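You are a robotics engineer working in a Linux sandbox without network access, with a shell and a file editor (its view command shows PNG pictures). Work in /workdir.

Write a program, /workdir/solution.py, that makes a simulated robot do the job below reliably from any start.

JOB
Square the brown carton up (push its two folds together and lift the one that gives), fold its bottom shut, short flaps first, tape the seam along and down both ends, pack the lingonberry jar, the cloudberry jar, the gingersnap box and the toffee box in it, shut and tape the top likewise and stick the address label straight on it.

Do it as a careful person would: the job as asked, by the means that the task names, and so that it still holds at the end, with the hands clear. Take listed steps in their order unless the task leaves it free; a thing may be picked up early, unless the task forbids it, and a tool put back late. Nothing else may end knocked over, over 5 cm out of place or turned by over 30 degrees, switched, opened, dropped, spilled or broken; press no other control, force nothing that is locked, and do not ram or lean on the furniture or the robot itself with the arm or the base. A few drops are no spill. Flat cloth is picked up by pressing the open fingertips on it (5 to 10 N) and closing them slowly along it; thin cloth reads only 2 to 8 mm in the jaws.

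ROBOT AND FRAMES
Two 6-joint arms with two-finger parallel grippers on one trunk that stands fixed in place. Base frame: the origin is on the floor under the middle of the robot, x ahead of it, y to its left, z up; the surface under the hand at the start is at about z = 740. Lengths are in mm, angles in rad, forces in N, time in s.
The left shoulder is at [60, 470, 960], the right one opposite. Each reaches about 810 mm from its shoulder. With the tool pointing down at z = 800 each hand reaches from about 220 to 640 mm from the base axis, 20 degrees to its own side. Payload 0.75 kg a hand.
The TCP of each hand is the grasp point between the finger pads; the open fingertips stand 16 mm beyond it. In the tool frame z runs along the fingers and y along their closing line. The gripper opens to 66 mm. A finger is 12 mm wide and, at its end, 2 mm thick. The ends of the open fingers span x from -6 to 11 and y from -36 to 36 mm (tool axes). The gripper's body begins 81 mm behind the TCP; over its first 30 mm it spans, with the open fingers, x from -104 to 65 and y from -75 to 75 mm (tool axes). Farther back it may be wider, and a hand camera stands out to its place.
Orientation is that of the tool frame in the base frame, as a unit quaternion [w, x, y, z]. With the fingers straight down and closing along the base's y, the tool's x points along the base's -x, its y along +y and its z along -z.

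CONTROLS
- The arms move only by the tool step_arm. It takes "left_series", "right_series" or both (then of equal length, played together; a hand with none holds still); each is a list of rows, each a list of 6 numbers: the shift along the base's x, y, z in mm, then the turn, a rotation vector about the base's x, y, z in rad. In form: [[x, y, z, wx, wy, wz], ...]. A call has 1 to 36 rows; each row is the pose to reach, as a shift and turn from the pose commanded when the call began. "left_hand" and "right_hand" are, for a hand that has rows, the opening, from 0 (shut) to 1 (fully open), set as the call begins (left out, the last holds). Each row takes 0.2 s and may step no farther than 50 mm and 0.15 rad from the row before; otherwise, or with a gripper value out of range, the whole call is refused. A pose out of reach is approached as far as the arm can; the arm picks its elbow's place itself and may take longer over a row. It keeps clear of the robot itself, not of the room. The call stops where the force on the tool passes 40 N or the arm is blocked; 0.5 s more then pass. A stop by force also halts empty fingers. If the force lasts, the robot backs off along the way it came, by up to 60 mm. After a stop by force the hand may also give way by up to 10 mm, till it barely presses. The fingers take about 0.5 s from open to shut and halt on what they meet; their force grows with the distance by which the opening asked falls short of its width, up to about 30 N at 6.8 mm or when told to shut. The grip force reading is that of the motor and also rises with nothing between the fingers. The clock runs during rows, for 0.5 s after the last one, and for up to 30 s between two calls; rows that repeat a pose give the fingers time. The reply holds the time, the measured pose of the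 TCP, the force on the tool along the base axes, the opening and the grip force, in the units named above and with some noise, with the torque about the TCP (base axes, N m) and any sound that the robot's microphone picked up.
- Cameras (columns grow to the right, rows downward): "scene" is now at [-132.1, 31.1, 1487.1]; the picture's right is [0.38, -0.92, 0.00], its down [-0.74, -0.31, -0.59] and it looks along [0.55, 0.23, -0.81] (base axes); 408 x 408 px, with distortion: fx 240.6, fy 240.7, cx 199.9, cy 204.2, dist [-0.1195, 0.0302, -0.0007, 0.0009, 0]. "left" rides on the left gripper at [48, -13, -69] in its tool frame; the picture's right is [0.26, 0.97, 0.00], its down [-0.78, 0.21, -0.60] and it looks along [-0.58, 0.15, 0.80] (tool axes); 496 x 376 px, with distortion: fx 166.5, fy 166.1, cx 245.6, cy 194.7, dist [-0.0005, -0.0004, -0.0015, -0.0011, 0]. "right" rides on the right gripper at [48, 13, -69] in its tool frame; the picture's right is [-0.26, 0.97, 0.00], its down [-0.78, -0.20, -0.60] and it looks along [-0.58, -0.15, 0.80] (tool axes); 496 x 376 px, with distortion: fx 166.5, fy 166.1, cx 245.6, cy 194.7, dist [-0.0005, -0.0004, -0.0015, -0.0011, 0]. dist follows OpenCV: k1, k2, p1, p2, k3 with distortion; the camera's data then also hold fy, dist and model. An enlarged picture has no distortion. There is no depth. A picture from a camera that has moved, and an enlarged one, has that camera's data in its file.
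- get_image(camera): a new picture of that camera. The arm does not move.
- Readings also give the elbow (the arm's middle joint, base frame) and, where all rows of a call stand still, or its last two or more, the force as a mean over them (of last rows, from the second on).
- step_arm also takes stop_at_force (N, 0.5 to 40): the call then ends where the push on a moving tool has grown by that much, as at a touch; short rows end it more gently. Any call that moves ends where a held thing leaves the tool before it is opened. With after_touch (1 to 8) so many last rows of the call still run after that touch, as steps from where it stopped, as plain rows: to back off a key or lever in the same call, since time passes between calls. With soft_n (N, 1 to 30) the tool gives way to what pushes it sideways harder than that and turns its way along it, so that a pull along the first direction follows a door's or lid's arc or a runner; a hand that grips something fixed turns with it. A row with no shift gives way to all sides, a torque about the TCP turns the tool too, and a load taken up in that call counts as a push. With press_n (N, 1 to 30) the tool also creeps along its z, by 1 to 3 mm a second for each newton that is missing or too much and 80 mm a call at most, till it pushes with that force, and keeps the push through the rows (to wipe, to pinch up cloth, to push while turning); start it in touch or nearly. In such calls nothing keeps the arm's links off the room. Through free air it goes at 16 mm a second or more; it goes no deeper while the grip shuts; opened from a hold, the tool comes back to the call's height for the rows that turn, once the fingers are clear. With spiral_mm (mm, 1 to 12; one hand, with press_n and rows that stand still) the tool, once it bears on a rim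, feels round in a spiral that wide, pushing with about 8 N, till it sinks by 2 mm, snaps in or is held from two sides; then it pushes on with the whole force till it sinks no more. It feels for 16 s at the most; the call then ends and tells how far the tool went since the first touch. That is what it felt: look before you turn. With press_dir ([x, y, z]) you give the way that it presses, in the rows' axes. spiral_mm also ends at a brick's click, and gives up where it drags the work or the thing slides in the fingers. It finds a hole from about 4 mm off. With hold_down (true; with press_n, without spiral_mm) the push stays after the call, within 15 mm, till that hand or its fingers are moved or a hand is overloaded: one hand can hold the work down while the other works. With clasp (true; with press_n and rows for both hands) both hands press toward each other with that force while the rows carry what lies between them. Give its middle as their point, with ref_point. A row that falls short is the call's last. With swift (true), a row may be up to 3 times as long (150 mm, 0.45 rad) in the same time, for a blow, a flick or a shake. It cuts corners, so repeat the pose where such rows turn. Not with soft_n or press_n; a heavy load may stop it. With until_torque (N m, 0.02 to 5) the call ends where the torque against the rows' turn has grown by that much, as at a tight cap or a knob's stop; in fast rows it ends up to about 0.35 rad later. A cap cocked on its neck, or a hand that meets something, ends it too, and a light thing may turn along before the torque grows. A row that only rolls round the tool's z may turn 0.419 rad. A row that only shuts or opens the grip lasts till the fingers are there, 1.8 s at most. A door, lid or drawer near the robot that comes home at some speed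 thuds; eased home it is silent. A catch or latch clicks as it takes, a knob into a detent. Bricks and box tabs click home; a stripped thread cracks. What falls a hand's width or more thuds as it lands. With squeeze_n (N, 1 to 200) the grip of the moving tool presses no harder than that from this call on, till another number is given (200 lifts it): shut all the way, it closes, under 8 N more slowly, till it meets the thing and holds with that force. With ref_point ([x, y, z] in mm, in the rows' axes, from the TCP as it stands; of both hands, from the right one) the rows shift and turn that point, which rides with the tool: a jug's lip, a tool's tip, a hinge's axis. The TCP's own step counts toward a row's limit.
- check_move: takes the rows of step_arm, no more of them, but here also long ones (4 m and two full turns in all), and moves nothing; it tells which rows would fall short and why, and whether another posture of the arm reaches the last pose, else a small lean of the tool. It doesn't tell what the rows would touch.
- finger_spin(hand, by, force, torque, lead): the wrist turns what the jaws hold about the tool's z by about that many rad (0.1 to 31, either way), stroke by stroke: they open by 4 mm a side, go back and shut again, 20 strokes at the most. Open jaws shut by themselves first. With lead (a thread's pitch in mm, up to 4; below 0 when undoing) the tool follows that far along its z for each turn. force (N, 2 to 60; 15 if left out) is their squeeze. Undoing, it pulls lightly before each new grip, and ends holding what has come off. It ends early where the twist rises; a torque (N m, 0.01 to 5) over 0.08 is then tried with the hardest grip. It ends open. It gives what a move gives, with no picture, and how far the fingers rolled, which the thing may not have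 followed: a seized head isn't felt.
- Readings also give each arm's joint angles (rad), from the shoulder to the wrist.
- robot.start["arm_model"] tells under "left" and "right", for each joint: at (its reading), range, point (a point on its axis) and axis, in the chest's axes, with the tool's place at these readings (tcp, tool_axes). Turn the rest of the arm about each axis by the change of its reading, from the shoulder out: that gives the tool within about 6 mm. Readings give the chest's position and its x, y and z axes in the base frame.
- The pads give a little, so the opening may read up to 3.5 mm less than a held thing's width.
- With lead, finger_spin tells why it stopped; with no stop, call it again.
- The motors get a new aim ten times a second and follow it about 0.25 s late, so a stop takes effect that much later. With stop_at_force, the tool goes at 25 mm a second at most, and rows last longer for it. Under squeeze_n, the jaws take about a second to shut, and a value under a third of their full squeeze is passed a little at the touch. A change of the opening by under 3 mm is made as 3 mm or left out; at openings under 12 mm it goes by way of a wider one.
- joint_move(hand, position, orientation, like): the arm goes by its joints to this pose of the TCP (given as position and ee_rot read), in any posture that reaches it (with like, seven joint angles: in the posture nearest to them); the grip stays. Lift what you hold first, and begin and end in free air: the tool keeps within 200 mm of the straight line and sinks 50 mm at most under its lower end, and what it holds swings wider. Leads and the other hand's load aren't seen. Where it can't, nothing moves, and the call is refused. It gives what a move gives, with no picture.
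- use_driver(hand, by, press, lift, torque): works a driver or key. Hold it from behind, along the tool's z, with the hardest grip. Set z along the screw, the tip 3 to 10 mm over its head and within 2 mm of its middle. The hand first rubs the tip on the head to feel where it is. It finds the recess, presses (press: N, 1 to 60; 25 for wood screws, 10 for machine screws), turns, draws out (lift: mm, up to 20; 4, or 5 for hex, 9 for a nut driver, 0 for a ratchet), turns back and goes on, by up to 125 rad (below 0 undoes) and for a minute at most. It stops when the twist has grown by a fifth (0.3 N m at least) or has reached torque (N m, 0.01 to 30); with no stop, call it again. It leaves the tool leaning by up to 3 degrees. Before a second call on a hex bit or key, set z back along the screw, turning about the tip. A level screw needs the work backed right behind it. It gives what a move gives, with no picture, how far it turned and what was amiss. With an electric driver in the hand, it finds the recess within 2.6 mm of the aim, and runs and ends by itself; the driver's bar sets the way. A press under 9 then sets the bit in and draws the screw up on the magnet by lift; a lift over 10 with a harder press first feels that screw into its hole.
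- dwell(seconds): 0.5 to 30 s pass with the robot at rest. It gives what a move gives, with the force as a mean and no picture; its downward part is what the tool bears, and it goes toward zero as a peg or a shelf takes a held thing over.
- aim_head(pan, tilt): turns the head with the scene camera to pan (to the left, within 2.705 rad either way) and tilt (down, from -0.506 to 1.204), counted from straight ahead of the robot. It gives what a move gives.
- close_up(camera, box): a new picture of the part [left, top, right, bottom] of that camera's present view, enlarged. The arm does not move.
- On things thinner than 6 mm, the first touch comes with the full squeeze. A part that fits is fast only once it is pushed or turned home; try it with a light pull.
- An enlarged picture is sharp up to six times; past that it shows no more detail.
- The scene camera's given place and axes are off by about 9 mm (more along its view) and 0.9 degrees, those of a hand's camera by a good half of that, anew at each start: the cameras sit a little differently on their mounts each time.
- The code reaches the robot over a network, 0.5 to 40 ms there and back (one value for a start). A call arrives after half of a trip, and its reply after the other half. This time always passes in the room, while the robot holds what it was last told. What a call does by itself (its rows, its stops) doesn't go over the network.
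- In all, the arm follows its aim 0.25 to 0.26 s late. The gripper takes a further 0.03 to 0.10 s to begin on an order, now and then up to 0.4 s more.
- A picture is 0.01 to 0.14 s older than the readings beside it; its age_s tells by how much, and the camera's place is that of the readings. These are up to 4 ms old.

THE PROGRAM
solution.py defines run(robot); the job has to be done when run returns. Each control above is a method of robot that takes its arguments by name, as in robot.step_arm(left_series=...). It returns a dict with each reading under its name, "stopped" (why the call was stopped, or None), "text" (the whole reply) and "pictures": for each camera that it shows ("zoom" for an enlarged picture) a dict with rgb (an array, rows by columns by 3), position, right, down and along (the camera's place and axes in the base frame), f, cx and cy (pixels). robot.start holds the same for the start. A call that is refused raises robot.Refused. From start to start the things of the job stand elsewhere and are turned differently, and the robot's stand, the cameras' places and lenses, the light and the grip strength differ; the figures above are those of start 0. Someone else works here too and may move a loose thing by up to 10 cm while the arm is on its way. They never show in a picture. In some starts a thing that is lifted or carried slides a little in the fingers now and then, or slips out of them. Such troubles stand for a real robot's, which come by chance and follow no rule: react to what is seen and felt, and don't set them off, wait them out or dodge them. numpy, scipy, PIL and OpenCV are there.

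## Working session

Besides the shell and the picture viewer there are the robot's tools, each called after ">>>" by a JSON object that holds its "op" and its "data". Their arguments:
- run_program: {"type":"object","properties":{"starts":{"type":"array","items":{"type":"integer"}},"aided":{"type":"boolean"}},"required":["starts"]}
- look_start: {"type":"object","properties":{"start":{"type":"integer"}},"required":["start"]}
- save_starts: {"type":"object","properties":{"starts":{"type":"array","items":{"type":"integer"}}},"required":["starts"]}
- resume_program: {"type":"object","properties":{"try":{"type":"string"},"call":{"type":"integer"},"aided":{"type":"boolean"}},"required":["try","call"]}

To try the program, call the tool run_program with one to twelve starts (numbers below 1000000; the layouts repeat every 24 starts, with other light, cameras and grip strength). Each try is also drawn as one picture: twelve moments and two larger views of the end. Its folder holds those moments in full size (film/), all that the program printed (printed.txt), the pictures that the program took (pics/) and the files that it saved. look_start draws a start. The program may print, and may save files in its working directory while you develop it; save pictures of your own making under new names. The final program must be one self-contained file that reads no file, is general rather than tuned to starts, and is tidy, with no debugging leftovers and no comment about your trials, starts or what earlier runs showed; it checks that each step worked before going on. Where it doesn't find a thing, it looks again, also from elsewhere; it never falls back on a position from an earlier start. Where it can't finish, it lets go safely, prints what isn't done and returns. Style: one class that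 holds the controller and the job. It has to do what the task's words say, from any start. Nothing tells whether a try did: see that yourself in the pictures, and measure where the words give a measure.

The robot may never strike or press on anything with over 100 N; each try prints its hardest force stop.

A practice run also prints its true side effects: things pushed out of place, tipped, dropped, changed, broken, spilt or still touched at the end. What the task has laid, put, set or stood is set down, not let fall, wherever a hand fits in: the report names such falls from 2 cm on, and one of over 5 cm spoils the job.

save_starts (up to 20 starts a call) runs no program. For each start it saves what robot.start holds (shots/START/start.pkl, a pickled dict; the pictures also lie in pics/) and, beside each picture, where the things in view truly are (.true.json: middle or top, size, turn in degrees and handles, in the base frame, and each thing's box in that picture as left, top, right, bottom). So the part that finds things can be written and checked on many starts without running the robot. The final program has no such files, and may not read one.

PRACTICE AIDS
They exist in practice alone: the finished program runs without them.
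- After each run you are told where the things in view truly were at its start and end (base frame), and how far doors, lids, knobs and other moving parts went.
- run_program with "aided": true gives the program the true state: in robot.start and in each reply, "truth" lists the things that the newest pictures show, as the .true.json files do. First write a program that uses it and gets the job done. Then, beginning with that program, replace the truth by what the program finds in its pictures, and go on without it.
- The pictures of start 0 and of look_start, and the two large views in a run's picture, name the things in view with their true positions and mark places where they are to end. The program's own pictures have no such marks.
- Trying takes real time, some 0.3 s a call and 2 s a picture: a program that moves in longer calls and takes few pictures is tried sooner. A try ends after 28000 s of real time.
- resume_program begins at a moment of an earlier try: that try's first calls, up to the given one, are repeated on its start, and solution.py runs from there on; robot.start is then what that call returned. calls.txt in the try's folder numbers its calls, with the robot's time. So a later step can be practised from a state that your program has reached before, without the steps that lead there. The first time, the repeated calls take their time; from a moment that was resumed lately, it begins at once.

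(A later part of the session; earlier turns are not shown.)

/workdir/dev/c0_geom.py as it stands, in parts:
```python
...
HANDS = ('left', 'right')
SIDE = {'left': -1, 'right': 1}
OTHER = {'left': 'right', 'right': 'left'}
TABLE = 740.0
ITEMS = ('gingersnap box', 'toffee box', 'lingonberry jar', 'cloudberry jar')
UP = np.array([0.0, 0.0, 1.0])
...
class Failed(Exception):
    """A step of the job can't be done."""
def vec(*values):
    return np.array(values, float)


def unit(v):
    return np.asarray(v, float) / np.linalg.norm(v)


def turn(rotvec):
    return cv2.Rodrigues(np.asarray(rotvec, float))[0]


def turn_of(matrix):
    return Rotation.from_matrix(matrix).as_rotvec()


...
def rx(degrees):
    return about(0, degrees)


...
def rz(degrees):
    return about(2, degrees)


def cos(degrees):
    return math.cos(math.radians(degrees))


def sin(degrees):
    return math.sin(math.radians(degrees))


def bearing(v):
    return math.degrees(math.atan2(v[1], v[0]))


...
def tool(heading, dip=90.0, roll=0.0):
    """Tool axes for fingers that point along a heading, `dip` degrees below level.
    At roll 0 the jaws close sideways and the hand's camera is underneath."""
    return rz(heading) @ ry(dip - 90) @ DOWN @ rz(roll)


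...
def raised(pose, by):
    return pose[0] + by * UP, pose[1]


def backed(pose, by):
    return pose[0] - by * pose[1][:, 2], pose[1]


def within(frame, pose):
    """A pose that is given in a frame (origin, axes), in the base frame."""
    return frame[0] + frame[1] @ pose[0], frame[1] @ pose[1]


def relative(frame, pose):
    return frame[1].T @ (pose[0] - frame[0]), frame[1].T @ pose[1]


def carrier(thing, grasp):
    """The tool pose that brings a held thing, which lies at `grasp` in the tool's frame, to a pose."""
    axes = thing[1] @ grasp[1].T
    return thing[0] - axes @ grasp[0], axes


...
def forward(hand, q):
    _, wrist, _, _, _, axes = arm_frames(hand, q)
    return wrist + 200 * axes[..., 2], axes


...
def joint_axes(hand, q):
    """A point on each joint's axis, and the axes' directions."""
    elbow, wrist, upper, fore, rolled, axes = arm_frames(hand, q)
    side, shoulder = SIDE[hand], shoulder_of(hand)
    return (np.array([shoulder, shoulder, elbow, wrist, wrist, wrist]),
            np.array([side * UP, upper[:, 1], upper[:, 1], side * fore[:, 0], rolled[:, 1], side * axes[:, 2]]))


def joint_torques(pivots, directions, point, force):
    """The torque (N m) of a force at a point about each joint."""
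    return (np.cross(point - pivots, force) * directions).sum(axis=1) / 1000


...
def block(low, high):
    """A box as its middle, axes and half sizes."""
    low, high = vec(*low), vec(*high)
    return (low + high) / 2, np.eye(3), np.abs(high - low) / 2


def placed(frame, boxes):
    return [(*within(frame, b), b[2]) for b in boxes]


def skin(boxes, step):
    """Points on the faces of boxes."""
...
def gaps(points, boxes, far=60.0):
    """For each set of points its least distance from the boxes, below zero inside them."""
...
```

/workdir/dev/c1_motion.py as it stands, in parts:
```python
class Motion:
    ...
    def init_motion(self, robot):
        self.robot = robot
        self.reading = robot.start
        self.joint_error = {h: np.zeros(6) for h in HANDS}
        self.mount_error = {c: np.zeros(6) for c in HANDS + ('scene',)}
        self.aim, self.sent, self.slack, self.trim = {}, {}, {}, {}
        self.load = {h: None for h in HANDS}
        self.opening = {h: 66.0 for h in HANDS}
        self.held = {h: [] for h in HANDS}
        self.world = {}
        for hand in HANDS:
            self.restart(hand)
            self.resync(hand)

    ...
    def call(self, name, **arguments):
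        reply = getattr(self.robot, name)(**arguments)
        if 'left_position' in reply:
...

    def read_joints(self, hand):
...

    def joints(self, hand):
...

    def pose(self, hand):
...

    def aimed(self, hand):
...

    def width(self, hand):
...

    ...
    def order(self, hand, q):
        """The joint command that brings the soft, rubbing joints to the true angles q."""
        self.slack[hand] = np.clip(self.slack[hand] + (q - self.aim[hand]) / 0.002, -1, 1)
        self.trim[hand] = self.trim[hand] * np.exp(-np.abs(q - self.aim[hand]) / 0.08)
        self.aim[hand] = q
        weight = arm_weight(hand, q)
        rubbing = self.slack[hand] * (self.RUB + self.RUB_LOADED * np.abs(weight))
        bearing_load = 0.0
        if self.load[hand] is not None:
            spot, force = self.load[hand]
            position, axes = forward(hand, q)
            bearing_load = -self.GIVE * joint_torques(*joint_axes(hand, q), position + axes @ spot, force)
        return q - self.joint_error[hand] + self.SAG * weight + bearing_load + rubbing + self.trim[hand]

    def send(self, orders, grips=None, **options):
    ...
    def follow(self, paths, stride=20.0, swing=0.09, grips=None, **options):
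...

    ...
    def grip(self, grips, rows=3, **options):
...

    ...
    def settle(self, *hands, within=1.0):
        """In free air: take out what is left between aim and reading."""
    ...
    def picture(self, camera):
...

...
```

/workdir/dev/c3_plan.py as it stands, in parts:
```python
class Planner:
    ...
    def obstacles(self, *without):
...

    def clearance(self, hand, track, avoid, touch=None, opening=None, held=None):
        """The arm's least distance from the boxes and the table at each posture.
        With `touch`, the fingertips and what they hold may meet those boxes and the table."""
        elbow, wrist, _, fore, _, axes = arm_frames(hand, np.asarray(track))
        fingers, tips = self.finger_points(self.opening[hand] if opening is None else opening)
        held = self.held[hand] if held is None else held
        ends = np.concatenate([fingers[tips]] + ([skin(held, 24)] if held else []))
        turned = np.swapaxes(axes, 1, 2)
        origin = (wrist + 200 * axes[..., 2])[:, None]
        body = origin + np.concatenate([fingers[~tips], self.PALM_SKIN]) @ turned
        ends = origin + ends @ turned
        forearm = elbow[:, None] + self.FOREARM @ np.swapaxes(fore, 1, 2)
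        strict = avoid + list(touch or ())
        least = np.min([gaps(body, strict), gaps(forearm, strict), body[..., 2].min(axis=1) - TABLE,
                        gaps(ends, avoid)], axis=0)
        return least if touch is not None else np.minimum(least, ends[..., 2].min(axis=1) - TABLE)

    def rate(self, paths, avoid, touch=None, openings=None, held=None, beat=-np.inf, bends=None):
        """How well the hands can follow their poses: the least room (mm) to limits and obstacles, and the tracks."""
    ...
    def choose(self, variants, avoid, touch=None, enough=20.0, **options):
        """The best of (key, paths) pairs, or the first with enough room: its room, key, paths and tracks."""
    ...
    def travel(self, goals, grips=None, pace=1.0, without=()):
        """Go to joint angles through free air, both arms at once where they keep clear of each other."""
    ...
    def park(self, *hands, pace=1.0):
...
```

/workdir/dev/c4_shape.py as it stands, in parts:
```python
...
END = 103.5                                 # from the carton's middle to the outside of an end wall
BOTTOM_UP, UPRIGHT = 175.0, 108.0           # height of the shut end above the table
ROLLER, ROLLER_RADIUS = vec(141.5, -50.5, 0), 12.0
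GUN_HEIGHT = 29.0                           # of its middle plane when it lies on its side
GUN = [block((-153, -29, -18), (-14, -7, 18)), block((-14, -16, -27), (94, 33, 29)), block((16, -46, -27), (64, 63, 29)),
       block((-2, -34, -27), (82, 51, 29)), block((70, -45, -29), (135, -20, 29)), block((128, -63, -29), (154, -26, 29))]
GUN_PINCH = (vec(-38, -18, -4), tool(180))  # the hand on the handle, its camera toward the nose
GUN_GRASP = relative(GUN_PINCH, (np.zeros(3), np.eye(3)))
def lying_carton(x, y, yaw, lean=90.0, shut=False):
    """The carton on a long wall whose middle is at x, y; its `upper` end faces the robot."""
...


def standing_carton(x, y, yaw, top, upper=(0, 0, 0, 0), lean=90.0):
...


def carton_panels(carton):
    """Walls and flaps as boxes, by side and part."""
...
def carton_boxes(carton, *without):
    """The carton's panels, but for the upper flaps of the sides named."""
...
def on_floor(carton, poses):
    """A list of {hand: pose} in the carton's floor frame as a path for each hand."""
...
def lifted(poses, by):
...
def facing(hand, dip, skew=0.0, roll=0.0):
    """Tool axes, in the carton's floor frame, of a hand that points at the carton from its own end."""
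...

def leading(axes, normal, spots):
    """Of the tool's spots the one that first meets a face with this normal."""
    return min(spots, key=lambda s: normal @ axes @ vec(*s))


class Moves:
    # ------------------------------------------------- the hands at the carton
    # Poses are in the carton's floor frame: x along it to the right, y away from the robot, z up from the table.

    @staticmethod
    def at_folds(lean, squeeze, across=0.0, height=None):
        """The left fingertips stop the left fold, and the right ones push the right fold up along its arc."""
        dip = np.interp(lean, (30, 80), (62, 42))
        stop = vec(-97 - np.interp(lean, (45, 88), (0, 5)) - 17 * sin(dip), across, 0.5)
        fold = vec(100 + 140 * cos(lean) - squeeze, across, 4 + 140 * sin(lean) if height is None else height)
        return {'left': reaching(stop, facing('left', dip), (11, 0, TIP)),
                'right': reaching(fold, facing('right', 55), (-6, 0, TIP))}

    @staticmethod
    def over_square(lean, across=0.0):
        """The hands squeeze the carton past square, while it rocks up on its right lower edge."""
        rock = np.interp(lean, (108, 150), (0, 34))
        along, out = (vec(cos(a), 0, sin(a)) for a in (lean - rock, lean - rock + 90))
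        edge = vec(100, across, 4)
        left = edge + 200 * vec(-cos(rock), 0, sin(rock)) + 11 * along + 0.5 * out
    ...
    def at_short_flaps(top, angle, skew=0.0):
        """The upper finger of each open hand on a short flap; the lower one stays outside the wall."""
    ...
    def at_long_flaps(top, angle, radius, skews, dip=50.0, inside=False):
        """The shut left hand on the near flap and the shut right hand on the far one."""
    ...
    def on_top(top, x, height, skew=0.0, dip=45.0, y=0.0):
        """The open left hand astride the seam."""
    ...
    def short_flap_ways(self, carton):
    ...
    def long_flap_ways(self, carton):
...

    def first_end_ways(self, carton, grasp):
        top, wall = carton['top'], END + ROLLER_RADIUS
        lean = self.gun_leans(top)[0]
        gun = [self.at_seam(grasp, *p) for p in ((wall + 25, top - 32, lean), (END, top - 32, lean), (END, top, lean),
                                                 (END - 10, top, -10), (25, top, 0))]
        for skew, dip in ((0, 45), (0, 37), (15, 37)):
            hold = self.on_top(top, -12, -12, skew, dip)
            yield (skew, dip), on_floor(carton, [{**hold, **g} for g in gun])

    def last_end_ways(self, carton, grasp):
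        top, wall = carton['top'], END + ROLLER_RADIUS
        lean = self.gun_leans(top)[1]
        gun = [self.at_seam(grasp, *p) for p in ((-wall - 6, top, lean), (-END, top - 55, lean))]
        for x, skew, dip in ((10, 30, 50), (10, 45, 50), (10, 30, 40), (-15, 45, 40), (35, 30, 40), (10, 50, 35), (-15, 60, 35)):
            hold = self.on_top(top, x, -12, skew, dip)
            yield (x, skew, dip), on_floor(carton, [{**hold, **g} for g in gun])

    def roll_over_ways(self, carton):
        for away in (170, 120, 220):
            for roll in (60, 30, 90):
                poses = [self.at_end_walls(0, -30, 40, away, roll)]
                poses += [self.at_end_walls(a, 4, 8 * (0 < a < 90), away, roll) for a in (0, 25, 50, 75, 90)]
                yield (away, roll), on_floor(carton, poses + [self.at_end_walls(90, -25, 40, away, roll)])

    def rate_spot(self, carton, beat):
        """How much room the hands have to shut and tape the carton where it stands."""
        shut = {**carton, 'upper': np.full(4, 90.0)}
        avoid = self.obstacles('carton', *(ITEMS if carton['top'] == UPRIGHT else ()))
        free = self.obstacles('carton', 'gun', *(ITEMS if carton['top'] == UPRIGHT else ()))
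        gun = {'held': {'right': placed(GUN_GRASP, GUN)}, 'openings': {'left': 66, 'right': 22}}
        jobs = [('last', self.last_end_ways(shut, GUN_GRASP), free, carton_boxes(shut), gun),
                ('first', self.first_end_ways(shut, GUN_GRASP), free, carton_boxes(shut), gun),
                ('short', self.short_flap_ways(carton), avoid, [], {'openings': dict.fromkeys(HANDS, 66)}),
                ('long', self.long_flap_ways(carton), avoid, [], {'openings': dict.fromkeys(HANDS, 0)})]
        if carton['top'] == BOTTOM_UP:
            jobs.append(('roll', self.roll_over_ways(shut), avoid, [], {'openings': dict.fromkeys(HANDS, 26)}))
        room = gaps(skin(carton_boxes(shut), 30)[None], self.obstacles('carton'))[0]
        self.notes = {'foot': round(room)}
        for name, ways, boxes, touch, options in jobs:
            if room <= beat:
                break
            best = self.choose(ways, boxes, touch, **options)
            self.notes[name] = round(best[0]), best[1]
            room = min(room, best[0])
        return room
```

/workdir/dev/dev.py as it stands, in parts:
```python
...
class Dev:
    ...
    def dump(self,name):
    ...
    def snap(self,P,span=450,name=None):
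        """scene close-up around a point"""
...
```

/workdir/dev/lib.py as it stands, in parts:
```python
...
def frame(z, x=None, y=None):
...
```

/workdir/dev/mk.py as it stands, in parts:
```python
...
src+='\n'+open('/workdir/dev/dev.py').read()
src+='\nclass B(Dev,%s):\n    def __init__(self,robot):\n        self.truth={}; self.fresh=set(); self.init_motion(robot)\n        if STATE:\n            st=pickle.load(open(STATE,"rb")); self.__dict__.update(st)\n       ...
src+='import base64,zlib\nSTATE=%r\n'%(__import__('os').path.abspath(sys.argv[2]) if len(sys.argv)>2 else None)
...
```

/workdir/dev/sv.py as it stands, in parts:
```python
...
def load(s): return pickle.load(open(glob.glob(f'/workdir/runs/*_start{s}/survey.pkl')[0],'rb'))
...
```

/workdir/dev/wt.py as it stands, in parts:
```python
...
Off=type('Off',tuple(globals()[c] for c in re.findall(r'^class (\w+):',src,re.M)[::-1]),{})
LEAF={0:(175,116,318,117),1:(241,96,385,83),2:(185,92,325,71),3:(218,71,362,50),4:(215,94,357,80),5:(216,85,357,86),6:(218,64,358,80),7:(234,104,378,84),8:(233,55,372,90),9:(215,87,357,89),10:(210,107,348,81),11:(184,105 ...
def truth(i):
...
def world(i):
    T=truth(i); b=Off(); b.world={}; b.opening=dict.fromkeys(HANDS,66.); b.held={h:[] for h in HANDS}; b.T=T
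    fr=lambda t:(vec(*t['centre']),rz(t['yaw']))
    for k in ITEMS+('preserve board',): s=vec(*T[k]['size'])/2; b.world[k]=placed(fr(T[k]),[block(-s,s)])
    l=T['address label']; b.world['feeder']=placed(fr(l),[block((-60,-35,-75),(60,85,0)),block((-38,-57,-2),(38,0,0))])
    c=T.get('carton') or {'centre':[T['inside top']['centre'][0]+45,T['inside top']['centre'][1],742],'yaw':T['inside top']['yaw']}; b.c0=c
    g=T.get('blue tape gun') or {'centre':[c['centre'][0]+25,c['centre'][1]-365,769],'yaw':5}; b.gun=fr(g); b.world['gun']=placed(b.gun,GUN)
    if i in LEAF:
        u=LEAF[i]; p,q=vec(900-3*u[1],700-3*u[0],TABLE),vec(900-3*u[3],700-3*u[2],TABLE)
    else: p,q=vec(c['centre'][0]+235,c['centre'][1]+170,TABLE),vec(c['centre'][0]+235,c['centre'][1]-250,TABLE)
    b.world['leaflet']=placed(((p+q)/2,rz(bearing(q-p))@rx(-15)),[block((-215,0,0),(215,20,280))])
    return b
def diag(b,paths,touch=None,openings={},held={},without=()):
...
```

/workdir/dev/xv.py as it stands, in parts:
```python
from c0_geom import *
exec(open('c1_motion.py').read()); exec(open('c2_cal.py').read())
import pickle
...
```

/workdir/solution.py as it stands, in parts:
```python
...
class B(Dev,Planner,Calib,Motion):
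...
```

View /workdir/pics/m.png

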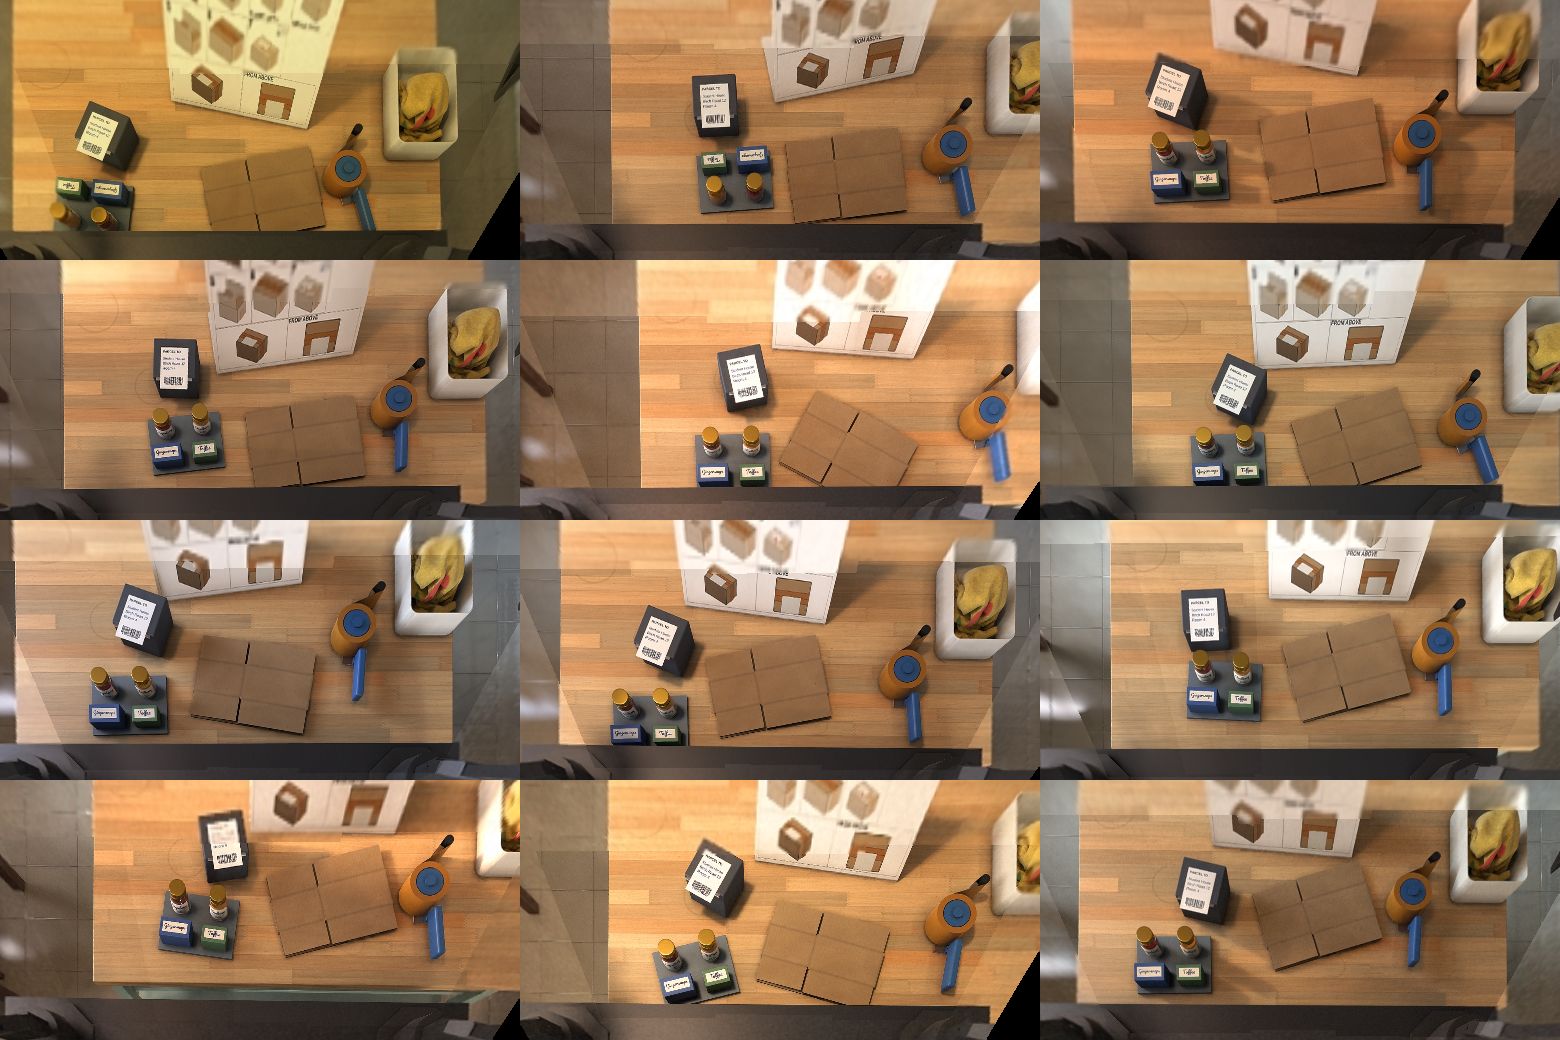

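```bash
cd /workdir/dev; python3 - <<'E'
import re
s=open('wt.py').read()
s=s.replace("11:(184,105,322,122)}","11:(184,105,322,122),12:(172,100,307,128),13:(255,103,395,77),14:(176,52,318,75),15:(217,113,355,96),16:(253,88,394,98),17:(215,107,355,103),18:(162,81,302,63),19:(166,85,306,104),20:(230,78,370,80),21:(250,52,395,53),22:(235,82,376,101),23:(172,65,312,78)}")
open('wt.py','w').write(s)

s=open('c1_motion.py').read()
s=s.replace('''        bearing_load = 0.0
        if self.load[hand] is not None:
            spot, force = self.load[hand]
            position, axes = forward(hand, q)
            bearing_load = -self.GIVE * joint_torques(*joint_axes(hand, q), position + axes @ spot, force)
        return q - self.joint_error[hand] + self.SAG * weight + bearing_load + rubbing + self.trim[hand]
''','''        load = sum(joint_torques(*joint_axes(hand, q), *push) for push in self.pushes(hand, forward(hand, q)))
        return q - self.joint_error[hand] + self.SAG * weight - self.GIVE * load + rubbing + self.trim[hand]
''')
s=s.replace("        self.load = {h: None for h in HANDS}\n","        self.grasp, self.pressing = None, 0.0\n")
open('c1_motion.py','w').write(s)

s=open('c3_plan.py').read()
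s=s.replace('''                        gaps(ends, avoid)], axis=0)
''','''                        gaps(ends, avoid)], axis=0)
        if hand == 'right' and self.grasp is not None:      # the gun would swivel in a steep hand
            least = np.minimum(least, 300 * (0.66 - np.abs(axes[:, 2, 2])))
''')
open('c3_plan.py','w').write(s)

s=open('c4_shape.py').read()
s=s.replace('''def leading(axes''','''def carried(carton, goal, part, lift):
    """The carton's frame part of the way to its goal, with its lowest edge `lift` above the table."""
    (p0, r0), (p1, r1) = carton['frame'], goal['frame']
    axes = turn(part * turn_of(r1 @ r0.T)) @ r0
    lowest = ((skin(carton_boxes(carton), 500) - p0) @ r0 @ axes[2]).min()
    return vec(*(p0 + part * (p1 - p0))[:2], TABLE + lift - lowest), axes


def outline(top, way):
    """The roller's middle, and the outward normal, `way` mm from the middle of the seam, over the edge and down the end."""
    flat, radius = END - 6, ROLLER_RADIUS + 5
    angle = np.clip((abs(way) - flat) / radius, 0, math.pi / 2)
    normal = vec(np.sign(way) * math.sin(angle), 0, math.cos(angle))
    down = max(0.0, abs(way) - flat - radius * math.pi / 2)
    return vec(np.clip(way, -flat, flat), 0, top - 5 - down) + radius * normal, normal


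def leading(axes''')
i=s.index("    @staticmethod\n    def at_seam"); j=s.index("    @staticmethod\n    def at_end_walls")
s=s[:i]+'''    @staticmethod
    def at_seam(grasp, top, way, lean, off=0.0, y=0.0):
        """The right hand with the gun's roller `off` the carton's outline; at lean 0 the gun's nose points down."""
        middle, normal = outline(top, way)
        axes = np.column_stack([(sin(lean), 0, -cos(lean)), (cos(lean), 0, sin(lean)), (0, -1, 0)])
        return {'right': carrier((middle + off * normal + vec(0, y, 0) - axes @ ROLLER, axes), grasp)}

'''+s[j:]
i=s.index("    @staticmethod\n    def gun_leans"); j=s.index("    def roll_over_ways")
s=s[:i]+'''    def first_end_ways(self, carton, grasp):
        top = carton['top']
        for lean in (-72, -62):
            gun = [self.at_seam(grasp, top, *p) for p in ((FIRST, lean, 25), (FIRST, lean), (124, lean), (95, -20), (25, 0))]
            for skew, dip in ((0, 45), (0, 37), (15, 37)):
                hold = self.on_top(top, -12, 0, skew, dip)
                yield (lean, skew, dip), on_floor(carton, [{**hold, **g} for g in gun])

    def last_end_ways(self, carton, grasp):
        top = carton['top']
        for lean in (76, 64):
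            gun = [self.at_seam(grasp, top, *p) for p in ((-95, 35), (-124, lean), (LAST, lean))]
            for x, skew, dip in ((10, 30, 50), (10, 45, 50), (10, 30, 40), (-15, 45, 40), (35, 30, 40), (10, 50, 35), (-15, 60, 35)):
                hold = self.on_top(top, x, 0, skew, dip)
                yield (lean, x, skew, dip), on_floor(carton, [{**hold, **g} for g in gun])

    def tip_ways(self, carton, goal):
        """A hand pinches a short flap and carries the carton to its goal."""
        frames = [carried(carton, goal, part, 12) for part in np.linspace(0, 1, 9)]
        frames = [carton['frame'], *frames, goal['frame']]
        for hand in ('right', 'left'):
            middle, axes, _ = carton_panels(carton)[hand, 'upper']
            flap = relative(carton['frame'], (middle, axes @ rz(-90 * SIDE[hand])))
            for dip, across in ((48, -13), (35, 5), (25, 25)):
                pinch = within(flap, (vec(0, across, 18), rx(-90) @ tool(90, dip)))
                path = [within(f, pinch) for f in frames]
                yield (hand, dip), {hand: [backed(path[0], 55), *path, raised(path[-1], 50)]}

    @staticmethod
    def gun_ways(gun):
        """The right hand takes the lying gun by its handle and rolls it up on its tape, so that it can't swivel."""
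        for skew in (0, -6, 6, -12, 12):
            for way in (-1, 1):
                grasp = relative((GUN_PINCH[0], rz(skew) @ GUN_PINCH[1]), (np.zeros(3), np.eye(3)))
                path = [carrier((vec(*gun[0][:2], TABLE + (63 if way < 0 else 50) * sin(a) + GUN_HEIGHT * cos(a)), gun[1] @ rx(-way * a)),
                                GUN_GRASP if a else grasp) for a in (0, 15, 30, 45, 58)]
                yield (skew, way), {'right': [raised(path[0], 70), *path, raised(path[-1], 130)]}

'''+s[j:]
s=s.replace("ROLLER, ROLLER_RADIUS = vec(141.5, -50.5, 0), 12.0\n","ROLLER, ROLLER_RADIUS = vec(141.5, -50.5, 0), 12.0\nFIRST, LAST = 154.0, -172.0                 # where the roller begins and ends on the carton's outline\n")
s=s.replace("gun = {'held': {'right': placed(GUN_GRASP, GUN)}, 'openings': {'left': 66, 'right': 22}}","gun = {'held': {'right': placed(GUN_GRASP, GUN)}, 'openings': {'left': 66, 'right': 22}, 'bends': TAPING}")
s=s.replace("GUN_HEIGHT = 29.0","TAPING = {'left': 1, 'right': -1}           # the sides to which the wrists are bent\nGUN_HEIGHT = 29.0")
open('c4_shape.py','w').write(s)
E
cat > c5_job.py <<'E'


class Job:
    GUN_WEIGHT, GUN_MIDDLE = 3.0, vec(35, 0, 0)
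    PRESS = 8.0                             # N of the roller on the card

    # ----------------------------------------------------------------- steps

    def pushes(self, hand, pose):
        """The forces on a hand that holds the gun, and where they act."""
        if hand != 'right' or self.grasp is None:
            return []
        gun = within(pose, self.grasp)
        found = [(gun[0] + gun[1] @ self.GUN_MIDDLE, -self.GUN_WEIGHT * UP)]
        if self.pressing:
            roller = gun[0] + gun[1] @ ROLLER
            origin, axes = self.carton['floor']
            x, _, z = (roller - origin) @ axes
            out = vec(x - np.clip(x, 6 - END, END - 6), 0, max(0.0, z - self.carton['top'] + 5))
            share = np.interp(np.linalg.norm(out) - 5 - ROLLER_RADIUS, (1, 8), (1, 0))
            found.append((roller, share * self.pressing * axes @ unit(out)))
        return found

    def set_carton(self, carton):
        self.carton = carton
        self.world['carton'] = carton_boxes(carton)

    def pick(self, what, ways, grips, touch=(), without=(), **options):
        """The way with the most room for a step."""
        room, key, paths, tracks = self.choose(ways, self.obstacles('carton', *without), list(touch), openings=grips, **options)
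        print(what, key, round(room))
        if room < -2:
            raise Failed(f'there is no room to {what}')
        return key, paths, {h: t[0] for h, t in tracks.items()}

    def work(self, poses, **options):
        """Follow poses that are given in the carton's floor frame."""
        return self.follow(on_floor(self.carton, poses), **options)

    def tip_up(self, goal):
        (hand, _), paths, starts = self.pick('stand the carton up', self.tip_ways(self.carton, goal), dict.fromkeys(HANDS, 30))
        path = paths[hand]
        self.park(OTHER[hand])
        self.travel(starts, {hand: 30})
        self.follow({hand: [backed(path[1], 35)]}, stride=10)
        self.settle(hand)
        self.follow({hand: path[1:2]}, stride=8)
        self.grip({hand: 0})
        self.follow({hand: path[2:-2]}, stride=15)
        self.follow({hand: path[-2:-1]}, stride=4)
        self.grip({hand: 30})
        self.follow({hand: path[-1:]}, stride=12)
        self.set_carton(goal)
        self.park(hand)
        self.see_carton()

    def fold_short_flaps(self):
        top = self.carton['top']
        skew, _, starts = self.pick('fold the short flaps', self.short_flap_ways(self.carton), dict.fromkeys(HANDS, 66))
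        self.travel(starts, dict.fromkeys(HANDS, 66))
        self.work([self.at_short_flaps(top, -25, skew)])
        self.work([self.at_short_flaps(top, a, skew) for a in range(-15, 136, 15)], stride=10)
        self.work([self.at_short_flaps(top, a, skew) for a in (145, 155, 163)], stride=4)
        self.call('dwell', seconds=6)
        poses = [self.at_short_flaps(top, a, skew) for a in (135, 110, 80, 50)]
        self.work(poses + [lifted(poses[-1], 50)], stride=12)
        self.carton['upper'][[1, 3]] = 90
        self.see_carton()

    def fold_long_flaps(self):
        top = self.carton['top']
        skews, paths, starts = self.pick('fold the long flaps', self.long_flap_ways(self.carton), dict.fromkeys(HANDS, 0))
        self.travel(starts, dict.fromkeys(HANDS, 0))
        self.follow({h: p[1:2] for h, p in paths.items()})
        arc = [(a, 55) for a in (-40, -20, -5, 10, 25, 45) if a > min(self.carton['upper'][[0, 2]]) - 15]
        self.work([self.at_long_flaps(top, a, r, skews) for a, r in arc + [(60, 50), (75, 45), (90, 42), (95, 42)]], stride=8)
        self.call('dwell', seconds=5)
        poses = [self.at_long_flaps(top, a, r, skews) for a, r in ((70, 45), (45, 50), (30, 55))]
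        self.work(poses + [lifted(poses[-1], 50)], stride=12)
        self.carton['upper'][[0, 2]] = 57
        self.see_carton()

    def take_gun(self):
        self.see_gun()
        _, paths, starts = self.pick('take the tape gun', self.gun_ways(self.gun), {'right': 45}, without=('gun',), bends={'right': 1})
        path = paths['right']
        self.travel(starts, {'right': 45})
        self.follow({'right': [raised(path[1], 35)]})
        self.settle('right')
        self.follow({'right': path[1:2]}, stride=10)
        self.grip({'right': 0}, 5)
        del self.world['gun']
        self.follow({'right': path[2:-1]}, stride=10, swing=0.06)
        self.grasp, self.held['right'] = GUN_GRASP, placed(GUN_GRASP, GUN)
        self.opening['right'] = 22
        self.follow({'right': path[-1:]}, stride=12)
E
cat >> dev.py <<'E'

LEAF={0:(175,116,318,117),1:(241,96,385,83),2:(185,92,325,71),3:(218,71,362,50),4:(215,94,357,80),5:(216,85,357,86),6:(218,64,358,80),7:(234,104,378,84),8:(233,55,372,90),9:(215,87,357,89),10:(210,107,348,81),11:(184,105,322,122),12:(172,100,307,128),13:(255,103,395,77),14:(176,52,318,75),15:(217,113,355,96),16:(253,88,394,98),17:(215,107,355,103),18:(162,81,302,63),19:(166,85,306,104),20:(230,78,370,80),21:(250,52,395,53),22:(235,82,376,101),23:(172,65,312,78)}
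class Truth:
    """perception stand-ins"""
    def mock(s): return type(s.robot).__name__=='Mock'
    def true_world(s,i):
        T=s.truth; fr=lambda t:(vec(*t['centre']),rz(t['yaw']))
        for k in ITEMS+('preserve board',):
            if k in T: h=vec(*T[k]['size'])/2; s.world[k]=placed(fr(T[k]),[block(-h,h)])
        if 'address label' in T: s.world['feeder']=placed(fr(T['address label']),[block((-60,-35,-75),(60,85,0)),block((-38,-57,-2),(38,0,0))])
        s.gun=fr(T['blue tape gun']); s.world['gun']=placed(s.gun,GUN)
        u=LEAF[i]; p,q=vec(900-3*u[1],700-3*u[0],TABLE),vec(900-3*u[3],700-3*u[2],TABLE)
        s.world['leaflet']=placed(((p+q)/2,rz(bearing(q-p))@rx(-15)),[block((-215,0,0),(215,20,280))])
    def true_carton(s):
        T=s.truth; c=T['carton']; yaw=c['yaw']; x,y,z=c['centre']
        t=[T[k]['now'] for k in('right wall','left wall') if k in s.fresh] or [T.get('left wall',{'now':88})['now']]; t=t[0]
        now=lambda k,e:T.get('%s %s flap'%(k,e),{'now':0})['now']
        if c['tilt']<45: return lying_carton(x,y,yaw,t)
        if c['tilt']>135:
            o=vec(x,y,0)+rz(yaw)@vec(70*cos(t),0,0); k=lying_carton(*(o-rz(yaw)@vec(70*cos(t),0,0))[:2],yaw,t,True); k['upper']=vec(*[now(a,'top') for a in('back','right','front','left')]); return k
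        up=1 if z>830 else -1; o=vec(x,y,0)+rz(yaw)@vec(70*cos(t),up*71.75,0)
        if up>0: return standing_carton(o[0],o[1],yaw,BOTTOM_UP,[now(a,'bottom') for a in('front','right','back','left')],t)
        return standing_carton(o[0],o[1],yaw,UPRIGHT,[now(a,'top') for a in('back','right','front','left')],180-t)
    def see_carton(s):
        s.picture('scene')
        if s.mock(): s.set_carton(getattr(s,'carton',None) or s.true_carton()); return
        c=s.true_carton(); s.set_carton(c); print(s.n,'%.0fs carton'%s.reading['time_s'],c['floor'][0][:2],round(bearing(c['floor'][1][:,0])),'tilt',s.truth['carton']['tilt'],'lean',c['lean'],c['upper'])
    def see_gun(s):
        s.picture('scene'); g=s.truth['blue tape gun']; s.gun=vec(*g['centre']),rz(g['yaw']); s.world['gun']=placed(s.gun,GUN)
    def true_grasp(s):
        s.picture('scene')
        if s.mock(): return GUN_GRASP
        g=s.truth['blue tape gun']; C=vec(*g['centre']); d=unit(vec(*g['handles'][0])-C); p,R=s.pose('right'); y=R@GUN_GRASP[1][:,1]
        z=unit(np.cross(-d,y)); G=np.column_stack([-d,np.cross(z,-d),z])@rz(-math.degrees(math.atan2(18,94)))
        return relative((p,R),(C,G))
    def see_grasp(s):
        s.grasp=s.true_grasp(); s.held['right']=placed(s.grasp,GUN); s.show_grasp(s.grasp)
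    def show_grasp(s,g,tag=''):
        print(s.n,tag,'grasp: roller',g[0]+g[1]@ROLLER,'turn',np.degrees(turn_of(g[1]@GUN_GRASP[1].T)),'q',np.degrees(s.joints('right')).round(),'w',s.width('right'))
    def gun_rep(s,tag):
        g=s.true_grasp(); fl=s.carton['floor']; loc=lambda pose,g:relative(fl,within(within(pose,g),(ROLLER,np.eye(3))))
        t,r,a=loc(s.pose('right'),g),loc(s.pose('right'),s.grasp),loc(s.aimed('right'),s.grasp); c=s.carton if s.mock() else s.true_carton()
        print(s.n,tag,'aim',a[0],'read',r[0],'true',t[0],'phi %.0f side %.0f'%(math.degrees(math.atan2(t[1][0,0],-t[1][2,0])),math.degrees(math.asin(t[1][2,2]))),'| cart',relative(fl,c['floor'])[0][:2],round(bearing(c['floor'][1][:,0])),s.truth['carton']['tilt'],c['upper'][[0,2]])
        s.log=getattr(s,'log',[])+[dict(tag=tag,aim=s.aim['right'].copy(),sent=s.sent['right'].copy(),read=s.read_joints('right'),err=s.joint_error['right'],slack=s.slack['right'].copy(),g=g,grasp=s.grasp,floor=fl,top=s.carton['top'],F=s.reading['right_ft_force'],T=s.reading['right_wrist_torque'],press=s.pressing)]
E
sed -i "s/class B(Dev,%s)/class B(Truth,Dev,%s)/" mk.py
cat > e33.py <<'E'
def run(robot):
    b=B(robot); b.picture('scene'); b.true_world(8); b.see_carton()
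    b.tip_up(standing_carton(385,-125,-75,BOTTOM_UP))
    b.fold_short_flaps(); b.fold_long_flaps(); b.park('left'); b.dump('folded')
    b.take_gun(); b.see_grasp(); b.snap(b.pose('right')[0],600,'lifted')
    shut={**b.carton,'upper':np.full(4,90.)}
    key,paths,starts=b.pick('tape',b.first_end_ways(shut,b.grasp),{'left':66,'right':22},carton_boxes(shut),bends=TAPING)
    b.travel({'right':starts['right']},pace=.6); b.see_grasp(); b.snap(b.pose('right')[0],600,'ready'); b.gun_rep('ready'); b.dump('ready')
E
sed -i "s/b=Off(); b.world={};/b=Off(); b.world={}; b.grasp=None;/" wt.py
python3 mk.py e33.py sq24.pkl && python3 mock.py 8
```

```text
stand the carton up ('right', 35) -15
Traceback (most recent call last):
  File "/workdir/dev/mock.py", line 47, in <module>
    with contextlib.redirect_stdout(o): g['run'](m)
                                        ~~~~~~~~^^^
  File "/workdir/solution.py", line 1205, in run
    b.tip_up(standing_carton(385,-125,-75,BOTTOM_UP))
    ~~~~~~~~^^^^^^^^^^^^^^^^^^^^^^^^^^^^^^^^^^^^^^^^^
  File "/workdir/solution.py", line 1013, in tip_up
    (hand, _), paths, starts = self.pick('stand the carton up', self.tip_ways(self.carton, goal), dict.fromkeys(HANDS, 30))
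                               ~~~~~~~~~^^^^^^^^^^^^^^^^^^^^^^^^^^^^^^^^^^^^^^^^^^^^^^^^^^^^^^^^^^^^^^^^^^^^^^^^^^^^^^^^^^^
  File "/workdir/solution.py", line 1005, in pick
    raise Failed(f'there is no room to {what}')
<run_path>.Failed: there is no room to stand the carton up
```

```bash
cd /workdir/dev; cat > p4.py <<'E'
from wt import *
b=world(8); st=pickle.load(open('sq24.pkl','rb')); c=st['truth']['carton']; print(c['centre'],c['yaw'])
L=lying_carton(*c['centre'][:2],c['yaw'],88)
for g in((385,-125,-75),(350,-140,-75),(385,-170,-75),(385,-170,-85),(330,-130,-80)):
    for key,p in b.tip_ways(L,standing_carton(*g,BOTTOM_UP)):
        if key[0]=='right': print(g,key,diag(b,p,[],{'right':30}))
E
python3 p4.py
```

```text
[390.0, -168.0, 742.0] -88.0
(385, -125, -75) ('right', 48) r+ room -43@22/23 q[ 30  46  40  19 139  26] body -0@1
(385, -125, -75) ('right', 35) r+ room -16@22/23 q[ 30  41  43  13 129  22] body -5@1
(385, -125, -75) ('right', 25) r+ room -11@2/23 q[  74   20  154 -106   63  176] body -9@1
(350, -140, -75) ('right', 48) r+ room -20@22/23 q[ 30  35  60  17 130  23] body -0@1
(350, -140, -75) ('right', 35) r+ room 1@2/23 q[  69   17  153 -107   52  171] body -5@1
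(350, -140, -75) ('right', 25) r+ room -11@2/23 q[  74   20  154 -106   63  176] body -9@1
(385, -170, -75) ('right', 48) r+ room -32@22/23 q[ 26  39  52  13 135  18] body -0@1
(385, -170, -75) ('right', 35) r+ room -5@22/23 q[ 26  35  55   9 125  16] body -5@1
(385, -170, -75) ('right', 25) r+ room -11@2/23 q[  74   20  154 -106   63  176] body -9@1
(385, -170, -85) ('right', 48) r+ room -14@22/23 q[ 24  33  63  19 128  26] body -0@1
(385, -170, -85) ('right', 35) r+ room 1@2/23 q[  69   17  153 -107   52  171] body -5@1
(385, -170, -85) ('right', 25) r+ room -11@2/23 q[  74   20  154 -106   63  176] body -9@1
(330, -130, -80) ('right', 48) r+ room -5@22/23 q[ 32  29  70  21 124  29] body -0@1
(330, -130, -80) ('right', 35) r+ room 1@2/23 q[  69   17  153 -107   52  171] body -5@1
(330, -130, -80) ('right', 25) r+ room -11@2/23 q[  74   20  154 -106   63  176] body -9@1
```

```bash
cd /workdir/dev; head -12 e15.py e16.py e17.py e18.py | cut -c1-260; grep -h "cs\b\|rel\|=" ../runs/032_start8/printed.txt | head -5 | cut -c1-250
```

```text
==> e15.py <==
def run(robot):
    b=B(robot); b.picture('scene'); W,yaw=cframe(b); Y=rz(yaw)
    C0=W(4,0,74); a=35
    def hands(C,rot,gap,az=45,off=(0,0)):
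        R=Y@rx(rot); return {h:at(C+R@vec(s*(103.5+gap)+off[1]*0.06,*off),R@rx(az)@tool(0 if s<0 else 180,a),(-6,0,16)) for h,s in (('left',-1),('right',1))}
    def P(L): return {h:[x[h] for x in L] for h in HANDS}
    def up(d,z): return {h:(p+vec(0,0,z),R) for h,(p,R) in d.items()}
    def st(tag):
        b.picture('scene'); c=b.truth['carton']; print(b.n,tag,c['centre'],c['yaw'],c['tilt'],'t',b.truth['left wall']['now'],'lag',b.lag('left'),b.lag('right'),'d %.1f'%np.linalg.norm(b.pose('left')[0]-b.pose('right')[0]))
    G=-11
    seq=[hands(C0+vec(0,0,74*math.cos(math.radians(r))+121*math.sin(math.radians(r))-74+12),-r,G) for r in np.linspace(0,90,13)]
    pre=[up(hands(C0,0,30),90),hands(C0,0,25),hands(C0,0,8)]

==> e16.py <==
def run(robot):
    b=B(robot)
    def P(L): return {h:[x[h] for x in L] for h in HANDS}
    def up(d,z): return {h:(p+vec(0,0,z),R) for h,(p,R) in d.items()}
    def st(tag):
        b.picture('scene'); c=b.truth['carton']; print(b.n,tag,c['centre'],c['yaw'],c['tilt'],'t',b.truth['left wall']['now'],'lag',b.lag('left'),b.lag('right'),'d %.1f'%np.linalg.norm(b.pose('left')[0]-b.pose('right')[0]))
    b.follow({h:[(b.aimed(h)[0]+vec(0,0,60),b.aimed(h)[1])] for h in HANDS})
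    for name,a,az,w,ds in (('flat20',20,0,66,8),('closed',20,0,0,8),('a10az90',10,45,66,8)):
        b.picture('scene'); W,yaw=cframe(b); Y=rz(yaw); t=math.radians(b.truth['left wall']['now'])
        C0=W(70*math.cos(t),0,4+70*math.sin(t)); u=vec(math.cos(t),0,math.sin(t))
        def hands(gap,z=0):
            return {h:at(C0+Y@(vec(s*(103.5+gap),0,z)+u*(s*ds+10)),Y@rx(az)@tool(0 if s<0 else 180,a),(-6,0,16)) for h,s in (('left',-1),('right',1))}

==> e17.py <==
def run(robot):
    b=B(robot); b.picture('scene'); W,yaw=cframe(b)
    L=lambda z:at(W(-80,0,z),tool(yaw,50),(11,0,16))
    b.follow({h:[(b.aimed(h)[0]+vec(0,0,60),b.aimed(h)[1])] for h in HANDS})
    b.swing_to({'left':L(100),'right':at(W(130,0,100),tool(yaw+180,85),(11,0,16))},{'left':66,'right':66})
    b.follow({'left':[L(20)]}); b.follow({'left':[L(-8)]},stride=5); b.show('left')
    for dip,roll,loc in ((89,0,(11,0,16)),(70,0,(11,0,16)),(40,0,(11,0,16)),(112,0,(-6,0,16))):
        R=tool(yaw+180,dip,roll); P=lambda y,z:at(W(110,y,z),R,loc)
        b.follow({'right':[P(0,40)]})
        for z in (20,3,-2):
            b.follow({'right':[P(-20,20),P(-20,z)]},stride=5); o=[]
            for y in (20,-20):

==> e18.py <==
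def run(robot):
    b=B(robot); b.picture('scene'); W,yaw=cframe(b); Y=rz(yaw); t=b.truth['left wall']['now']
    R0=Y@ry(90-t)@tool(90,48); G=vec(101.7+56/math.tan(math.radians(t)),-100,60); piv=vec(0,121,0)
    def P(r,lift=0): return W(*(piv+rx(-r)@(G-piv)+vec(-40*r/90,-230*r/90,lift))),Y@rx(-r)@Y.T@R0
    p0=P(0)[0]; seq=[P(r) for r in np.linspace(0,90,13)]
    b.follow({h:[(b.aimed(h)[0]+vec(0,s*40,130),b.aimed(h)[1])] for h,s in zip(HANDS,(1,-1))})
    b.park('left')
    pre=[(p0-70*R0[:,2]+vec(0,0,90),R0),(p0-60*R0[:,2],R0),(p0-45*R0[:,2],R0)]
    b.swing_to({'right':pre+seq},{'right':30}); b.follow({'right':pre}); b.settle('right'); b.follow({'right':[P(0)]},stride=8); b.show('right')
    b.grip({'right':0}); b.show('right'); b.snap(W(0,0,80),560,'a'); b.cs()
    for i in (3,6,9,12):
        b.follow({'right':seq[i-2:i+1]},stride=15); b.show('right'); b.snap(W(0,0,80),560,'r%d'%i); b.cs()
58  103s ([256.0, -120.0, 862.0], -84.0, 89) baBF=0 baW=93 frBF=0 frTF=0 leBF=0 leW=87 riBF=0 riTF=0 riW=87
60  104s ([255.0, -120.0, 861.0], -84.0, 90) baBF=0 baW=92 frBF=0 frTF=2 leBF=0 leW=87 riBF=0 riTF=0 riW=87
64  110s ([255.0, -120.0, 861.0], -84.0, 90) baBF=0 frBF=0 riBF=0 riTF=0 riW=87
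68 45 119s ([254.0, -125.0, 861.0], -82.0, 90) baBF=0 baW=92 frBF=0 leBF=43 leTF=0 leW=87 riBF=41 riTF=0 riW=87
70 rel 120s ([252.0, -124.0, 861.0], -81.0, 90) baBF=0 baW=94 frBF=0 leBF=18 leTF=0 leW=85 riBF=17 riTF=0 riW=85
```

```bash
cd /workdir/dev; python3 - <<'E'
s=open('c4_shape.py').read()
i=s.index("    def tip_ways"); j=s.index("    @staticmethod\n    def gun_ways")
s=s[:i]+'''    def tip_ways(self, carton, goal):
        """A hand pinches the far long flap and carries the carton to its goal."""
        frames = [carried(carton, goal, part, 12) for part in np.linspace(0, 1, 9)]
        frames = [carton['frame'], *frames, goal['frame']]
        flap = relative(carton['frame'], carton_panels(carton)['far', 'upper'])
        for hand in ('right', 'left'):
            for dip, roll in ((55, 0), (55, 180), (70, 0), (70, 180), (40, 180), (90, 0), (90, 180)):
                pinch = within(flap, (18 * UP, rz(180) @ facing(hand, dip, 0, roll)))
                path = [within(f, pinch) for f in frames]
                yield (hand, dip, roll), {hand: [backed(path[0], 55), *path, raised(path[-1], 50)]}

'''+s[j:]
open('c4_shape.py','w').write(s)
E
cat > p4.py <<'E'
from wt import *
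b=world(8); st=pickle.load(open('sq24.pkl','rb')); c=st['truth']['carton']; print(c['centre'],c['yaw'])
for l,g in(((390,-168,-88),(385,-125,-75)),((330,-60,-95),(385,-125,-75))):
    L=lying_carton(*l,88)
    for key,p in b.tip_ways(L,standing_carton(*g,BOTTOM_UP)):
        print(l,key,diag(b,p,[],{'right':30}))
E
python3 p4.py
```

```text
[390.0, -168.0, 742.0] -88.0
(390, -168, -88) ('right', 55, 0) r+ room -5@10/23 q[ 47 -11 130  24   4 -92] body -29@0
(390, -168, -88) ('right', 55, 180) r+ room -5@10/23 q[ 47 -11 130  24   4  88] body -27@0
(390, -168, -88) ('right', 70, 0) r+ room 38@22/23 q[ 36  31  55  19  86 -69] body -29@0
(390, -168, -88) ('right', 70, 180) r+ room -2@10/23 q[ 56  -8 125 -56  24 172] body -29@0
(390, -168, -88) ('right', 40, 180) r+ room -20@3/23 q[  53   28  156 -179   94  -90] body -28@0
(390, -168, -88) ('right', 90, 0) r+ room 7@22/23 q[ 42  41  35   0 103 -63] body -29@0
(390, -168, -88) ('right', 90, 180) r+ room -19@10/23 q[ 65   0 114 -58  52 179] body -29@0
(390, -168, -88) ('left', 55, 0) l+ room -33@22/23 q[ 52  57  13  13  77 -22] body -29@0
(390, -168, -88) ('left', 55, 180) l+ room -33@22/23 q[ 52  57  13  13  77 158] body -29@0
(390, -168, -88) ('left', 70, 0) l+ room -81@22/23 q[ 54  57  13   7  91 -20] body -29@0
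(390, -168, -88) ('left', 70, 180) l+ room -81@22/23 q[ 54  57  13   7  91 160] body -29@0
(390, -168, -88) ('left', 40, 180) l+ room -5@11/23 q[  68   35   69  -52   19 -174] body -10@0
(390, -168, -88) ('left', 90, 0) l+ room -146@22/23 q[ 56  58  13   0 109 -19] body -23@0
(390, -168, -88) ('left', 90, 180) l+ room -146@22/23 q[ 56  58  13   0 109 161] body -23@0
(330, -60, -95) ('right', 55, 0) r+ room 30@11/23 q[ 58  -4 118 -28  17 -31] body -29@2
(330, -60, -95) ('right', 55, 180) r+ room -7@10/23 q[  63   -4  122  -65   17 -174] body -29@2
(330, -60, -95) ('right', 70, 0) r+ room 38@22/23 q[ 36  31  55  19  86 -69] body -29@0
(330, -60, -95) ('right', 70, 180) r+ room -13@10/23 q[  70    1  114  -59   39 -177] body -29@0
(330, -60, -95) ('right', 40, 180) r+ room 3@10/23 q[ 54  -5 127 133   7 -16] body -29@2
(330, -60, -95) ('right', 90, 0) r+ room 7@22/23 q[ 42  41  35   0 103 -63] body -29@0
(330, -60, -95) ('right', 90, 180) r+ room -17@10/23 q[  75   11   99  -55   65 -178] body -29@0
(330, -60, -95) ('left', 55, 0) l+ room -33@22/23 q[ 52  57  13  13  77 -22] body -29@2
(330, -60, -95) ('left', 55, 180) l+ room -33@22/23 q[ 52  57  13  13  77 158] body -29@2
(330, -60, -95) ('left', 70, 0) l+ room -81@22/23 q[ 54  57  13   7  91 -20] body -29@2
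(330, -60, -95) ('left', 70, 180) l+ room -81@22/23 q[ 54  57  13   7  91 160] body -29@2
(330, -60, -95) ('left', 40, 180) l+ room -1@12/23 q[  65   23   87  -49   10 -172] body -29@1
(330, -60, -95) ('left', 90, 0) l+ room -146@22/23 q[ 56  58  13   0 109 -19] body -29@0
(330, -60, -95) ('left', 90, 180) l+ room -146@22/23 q[ 56  58  13   0 109 161] body -29@0
```

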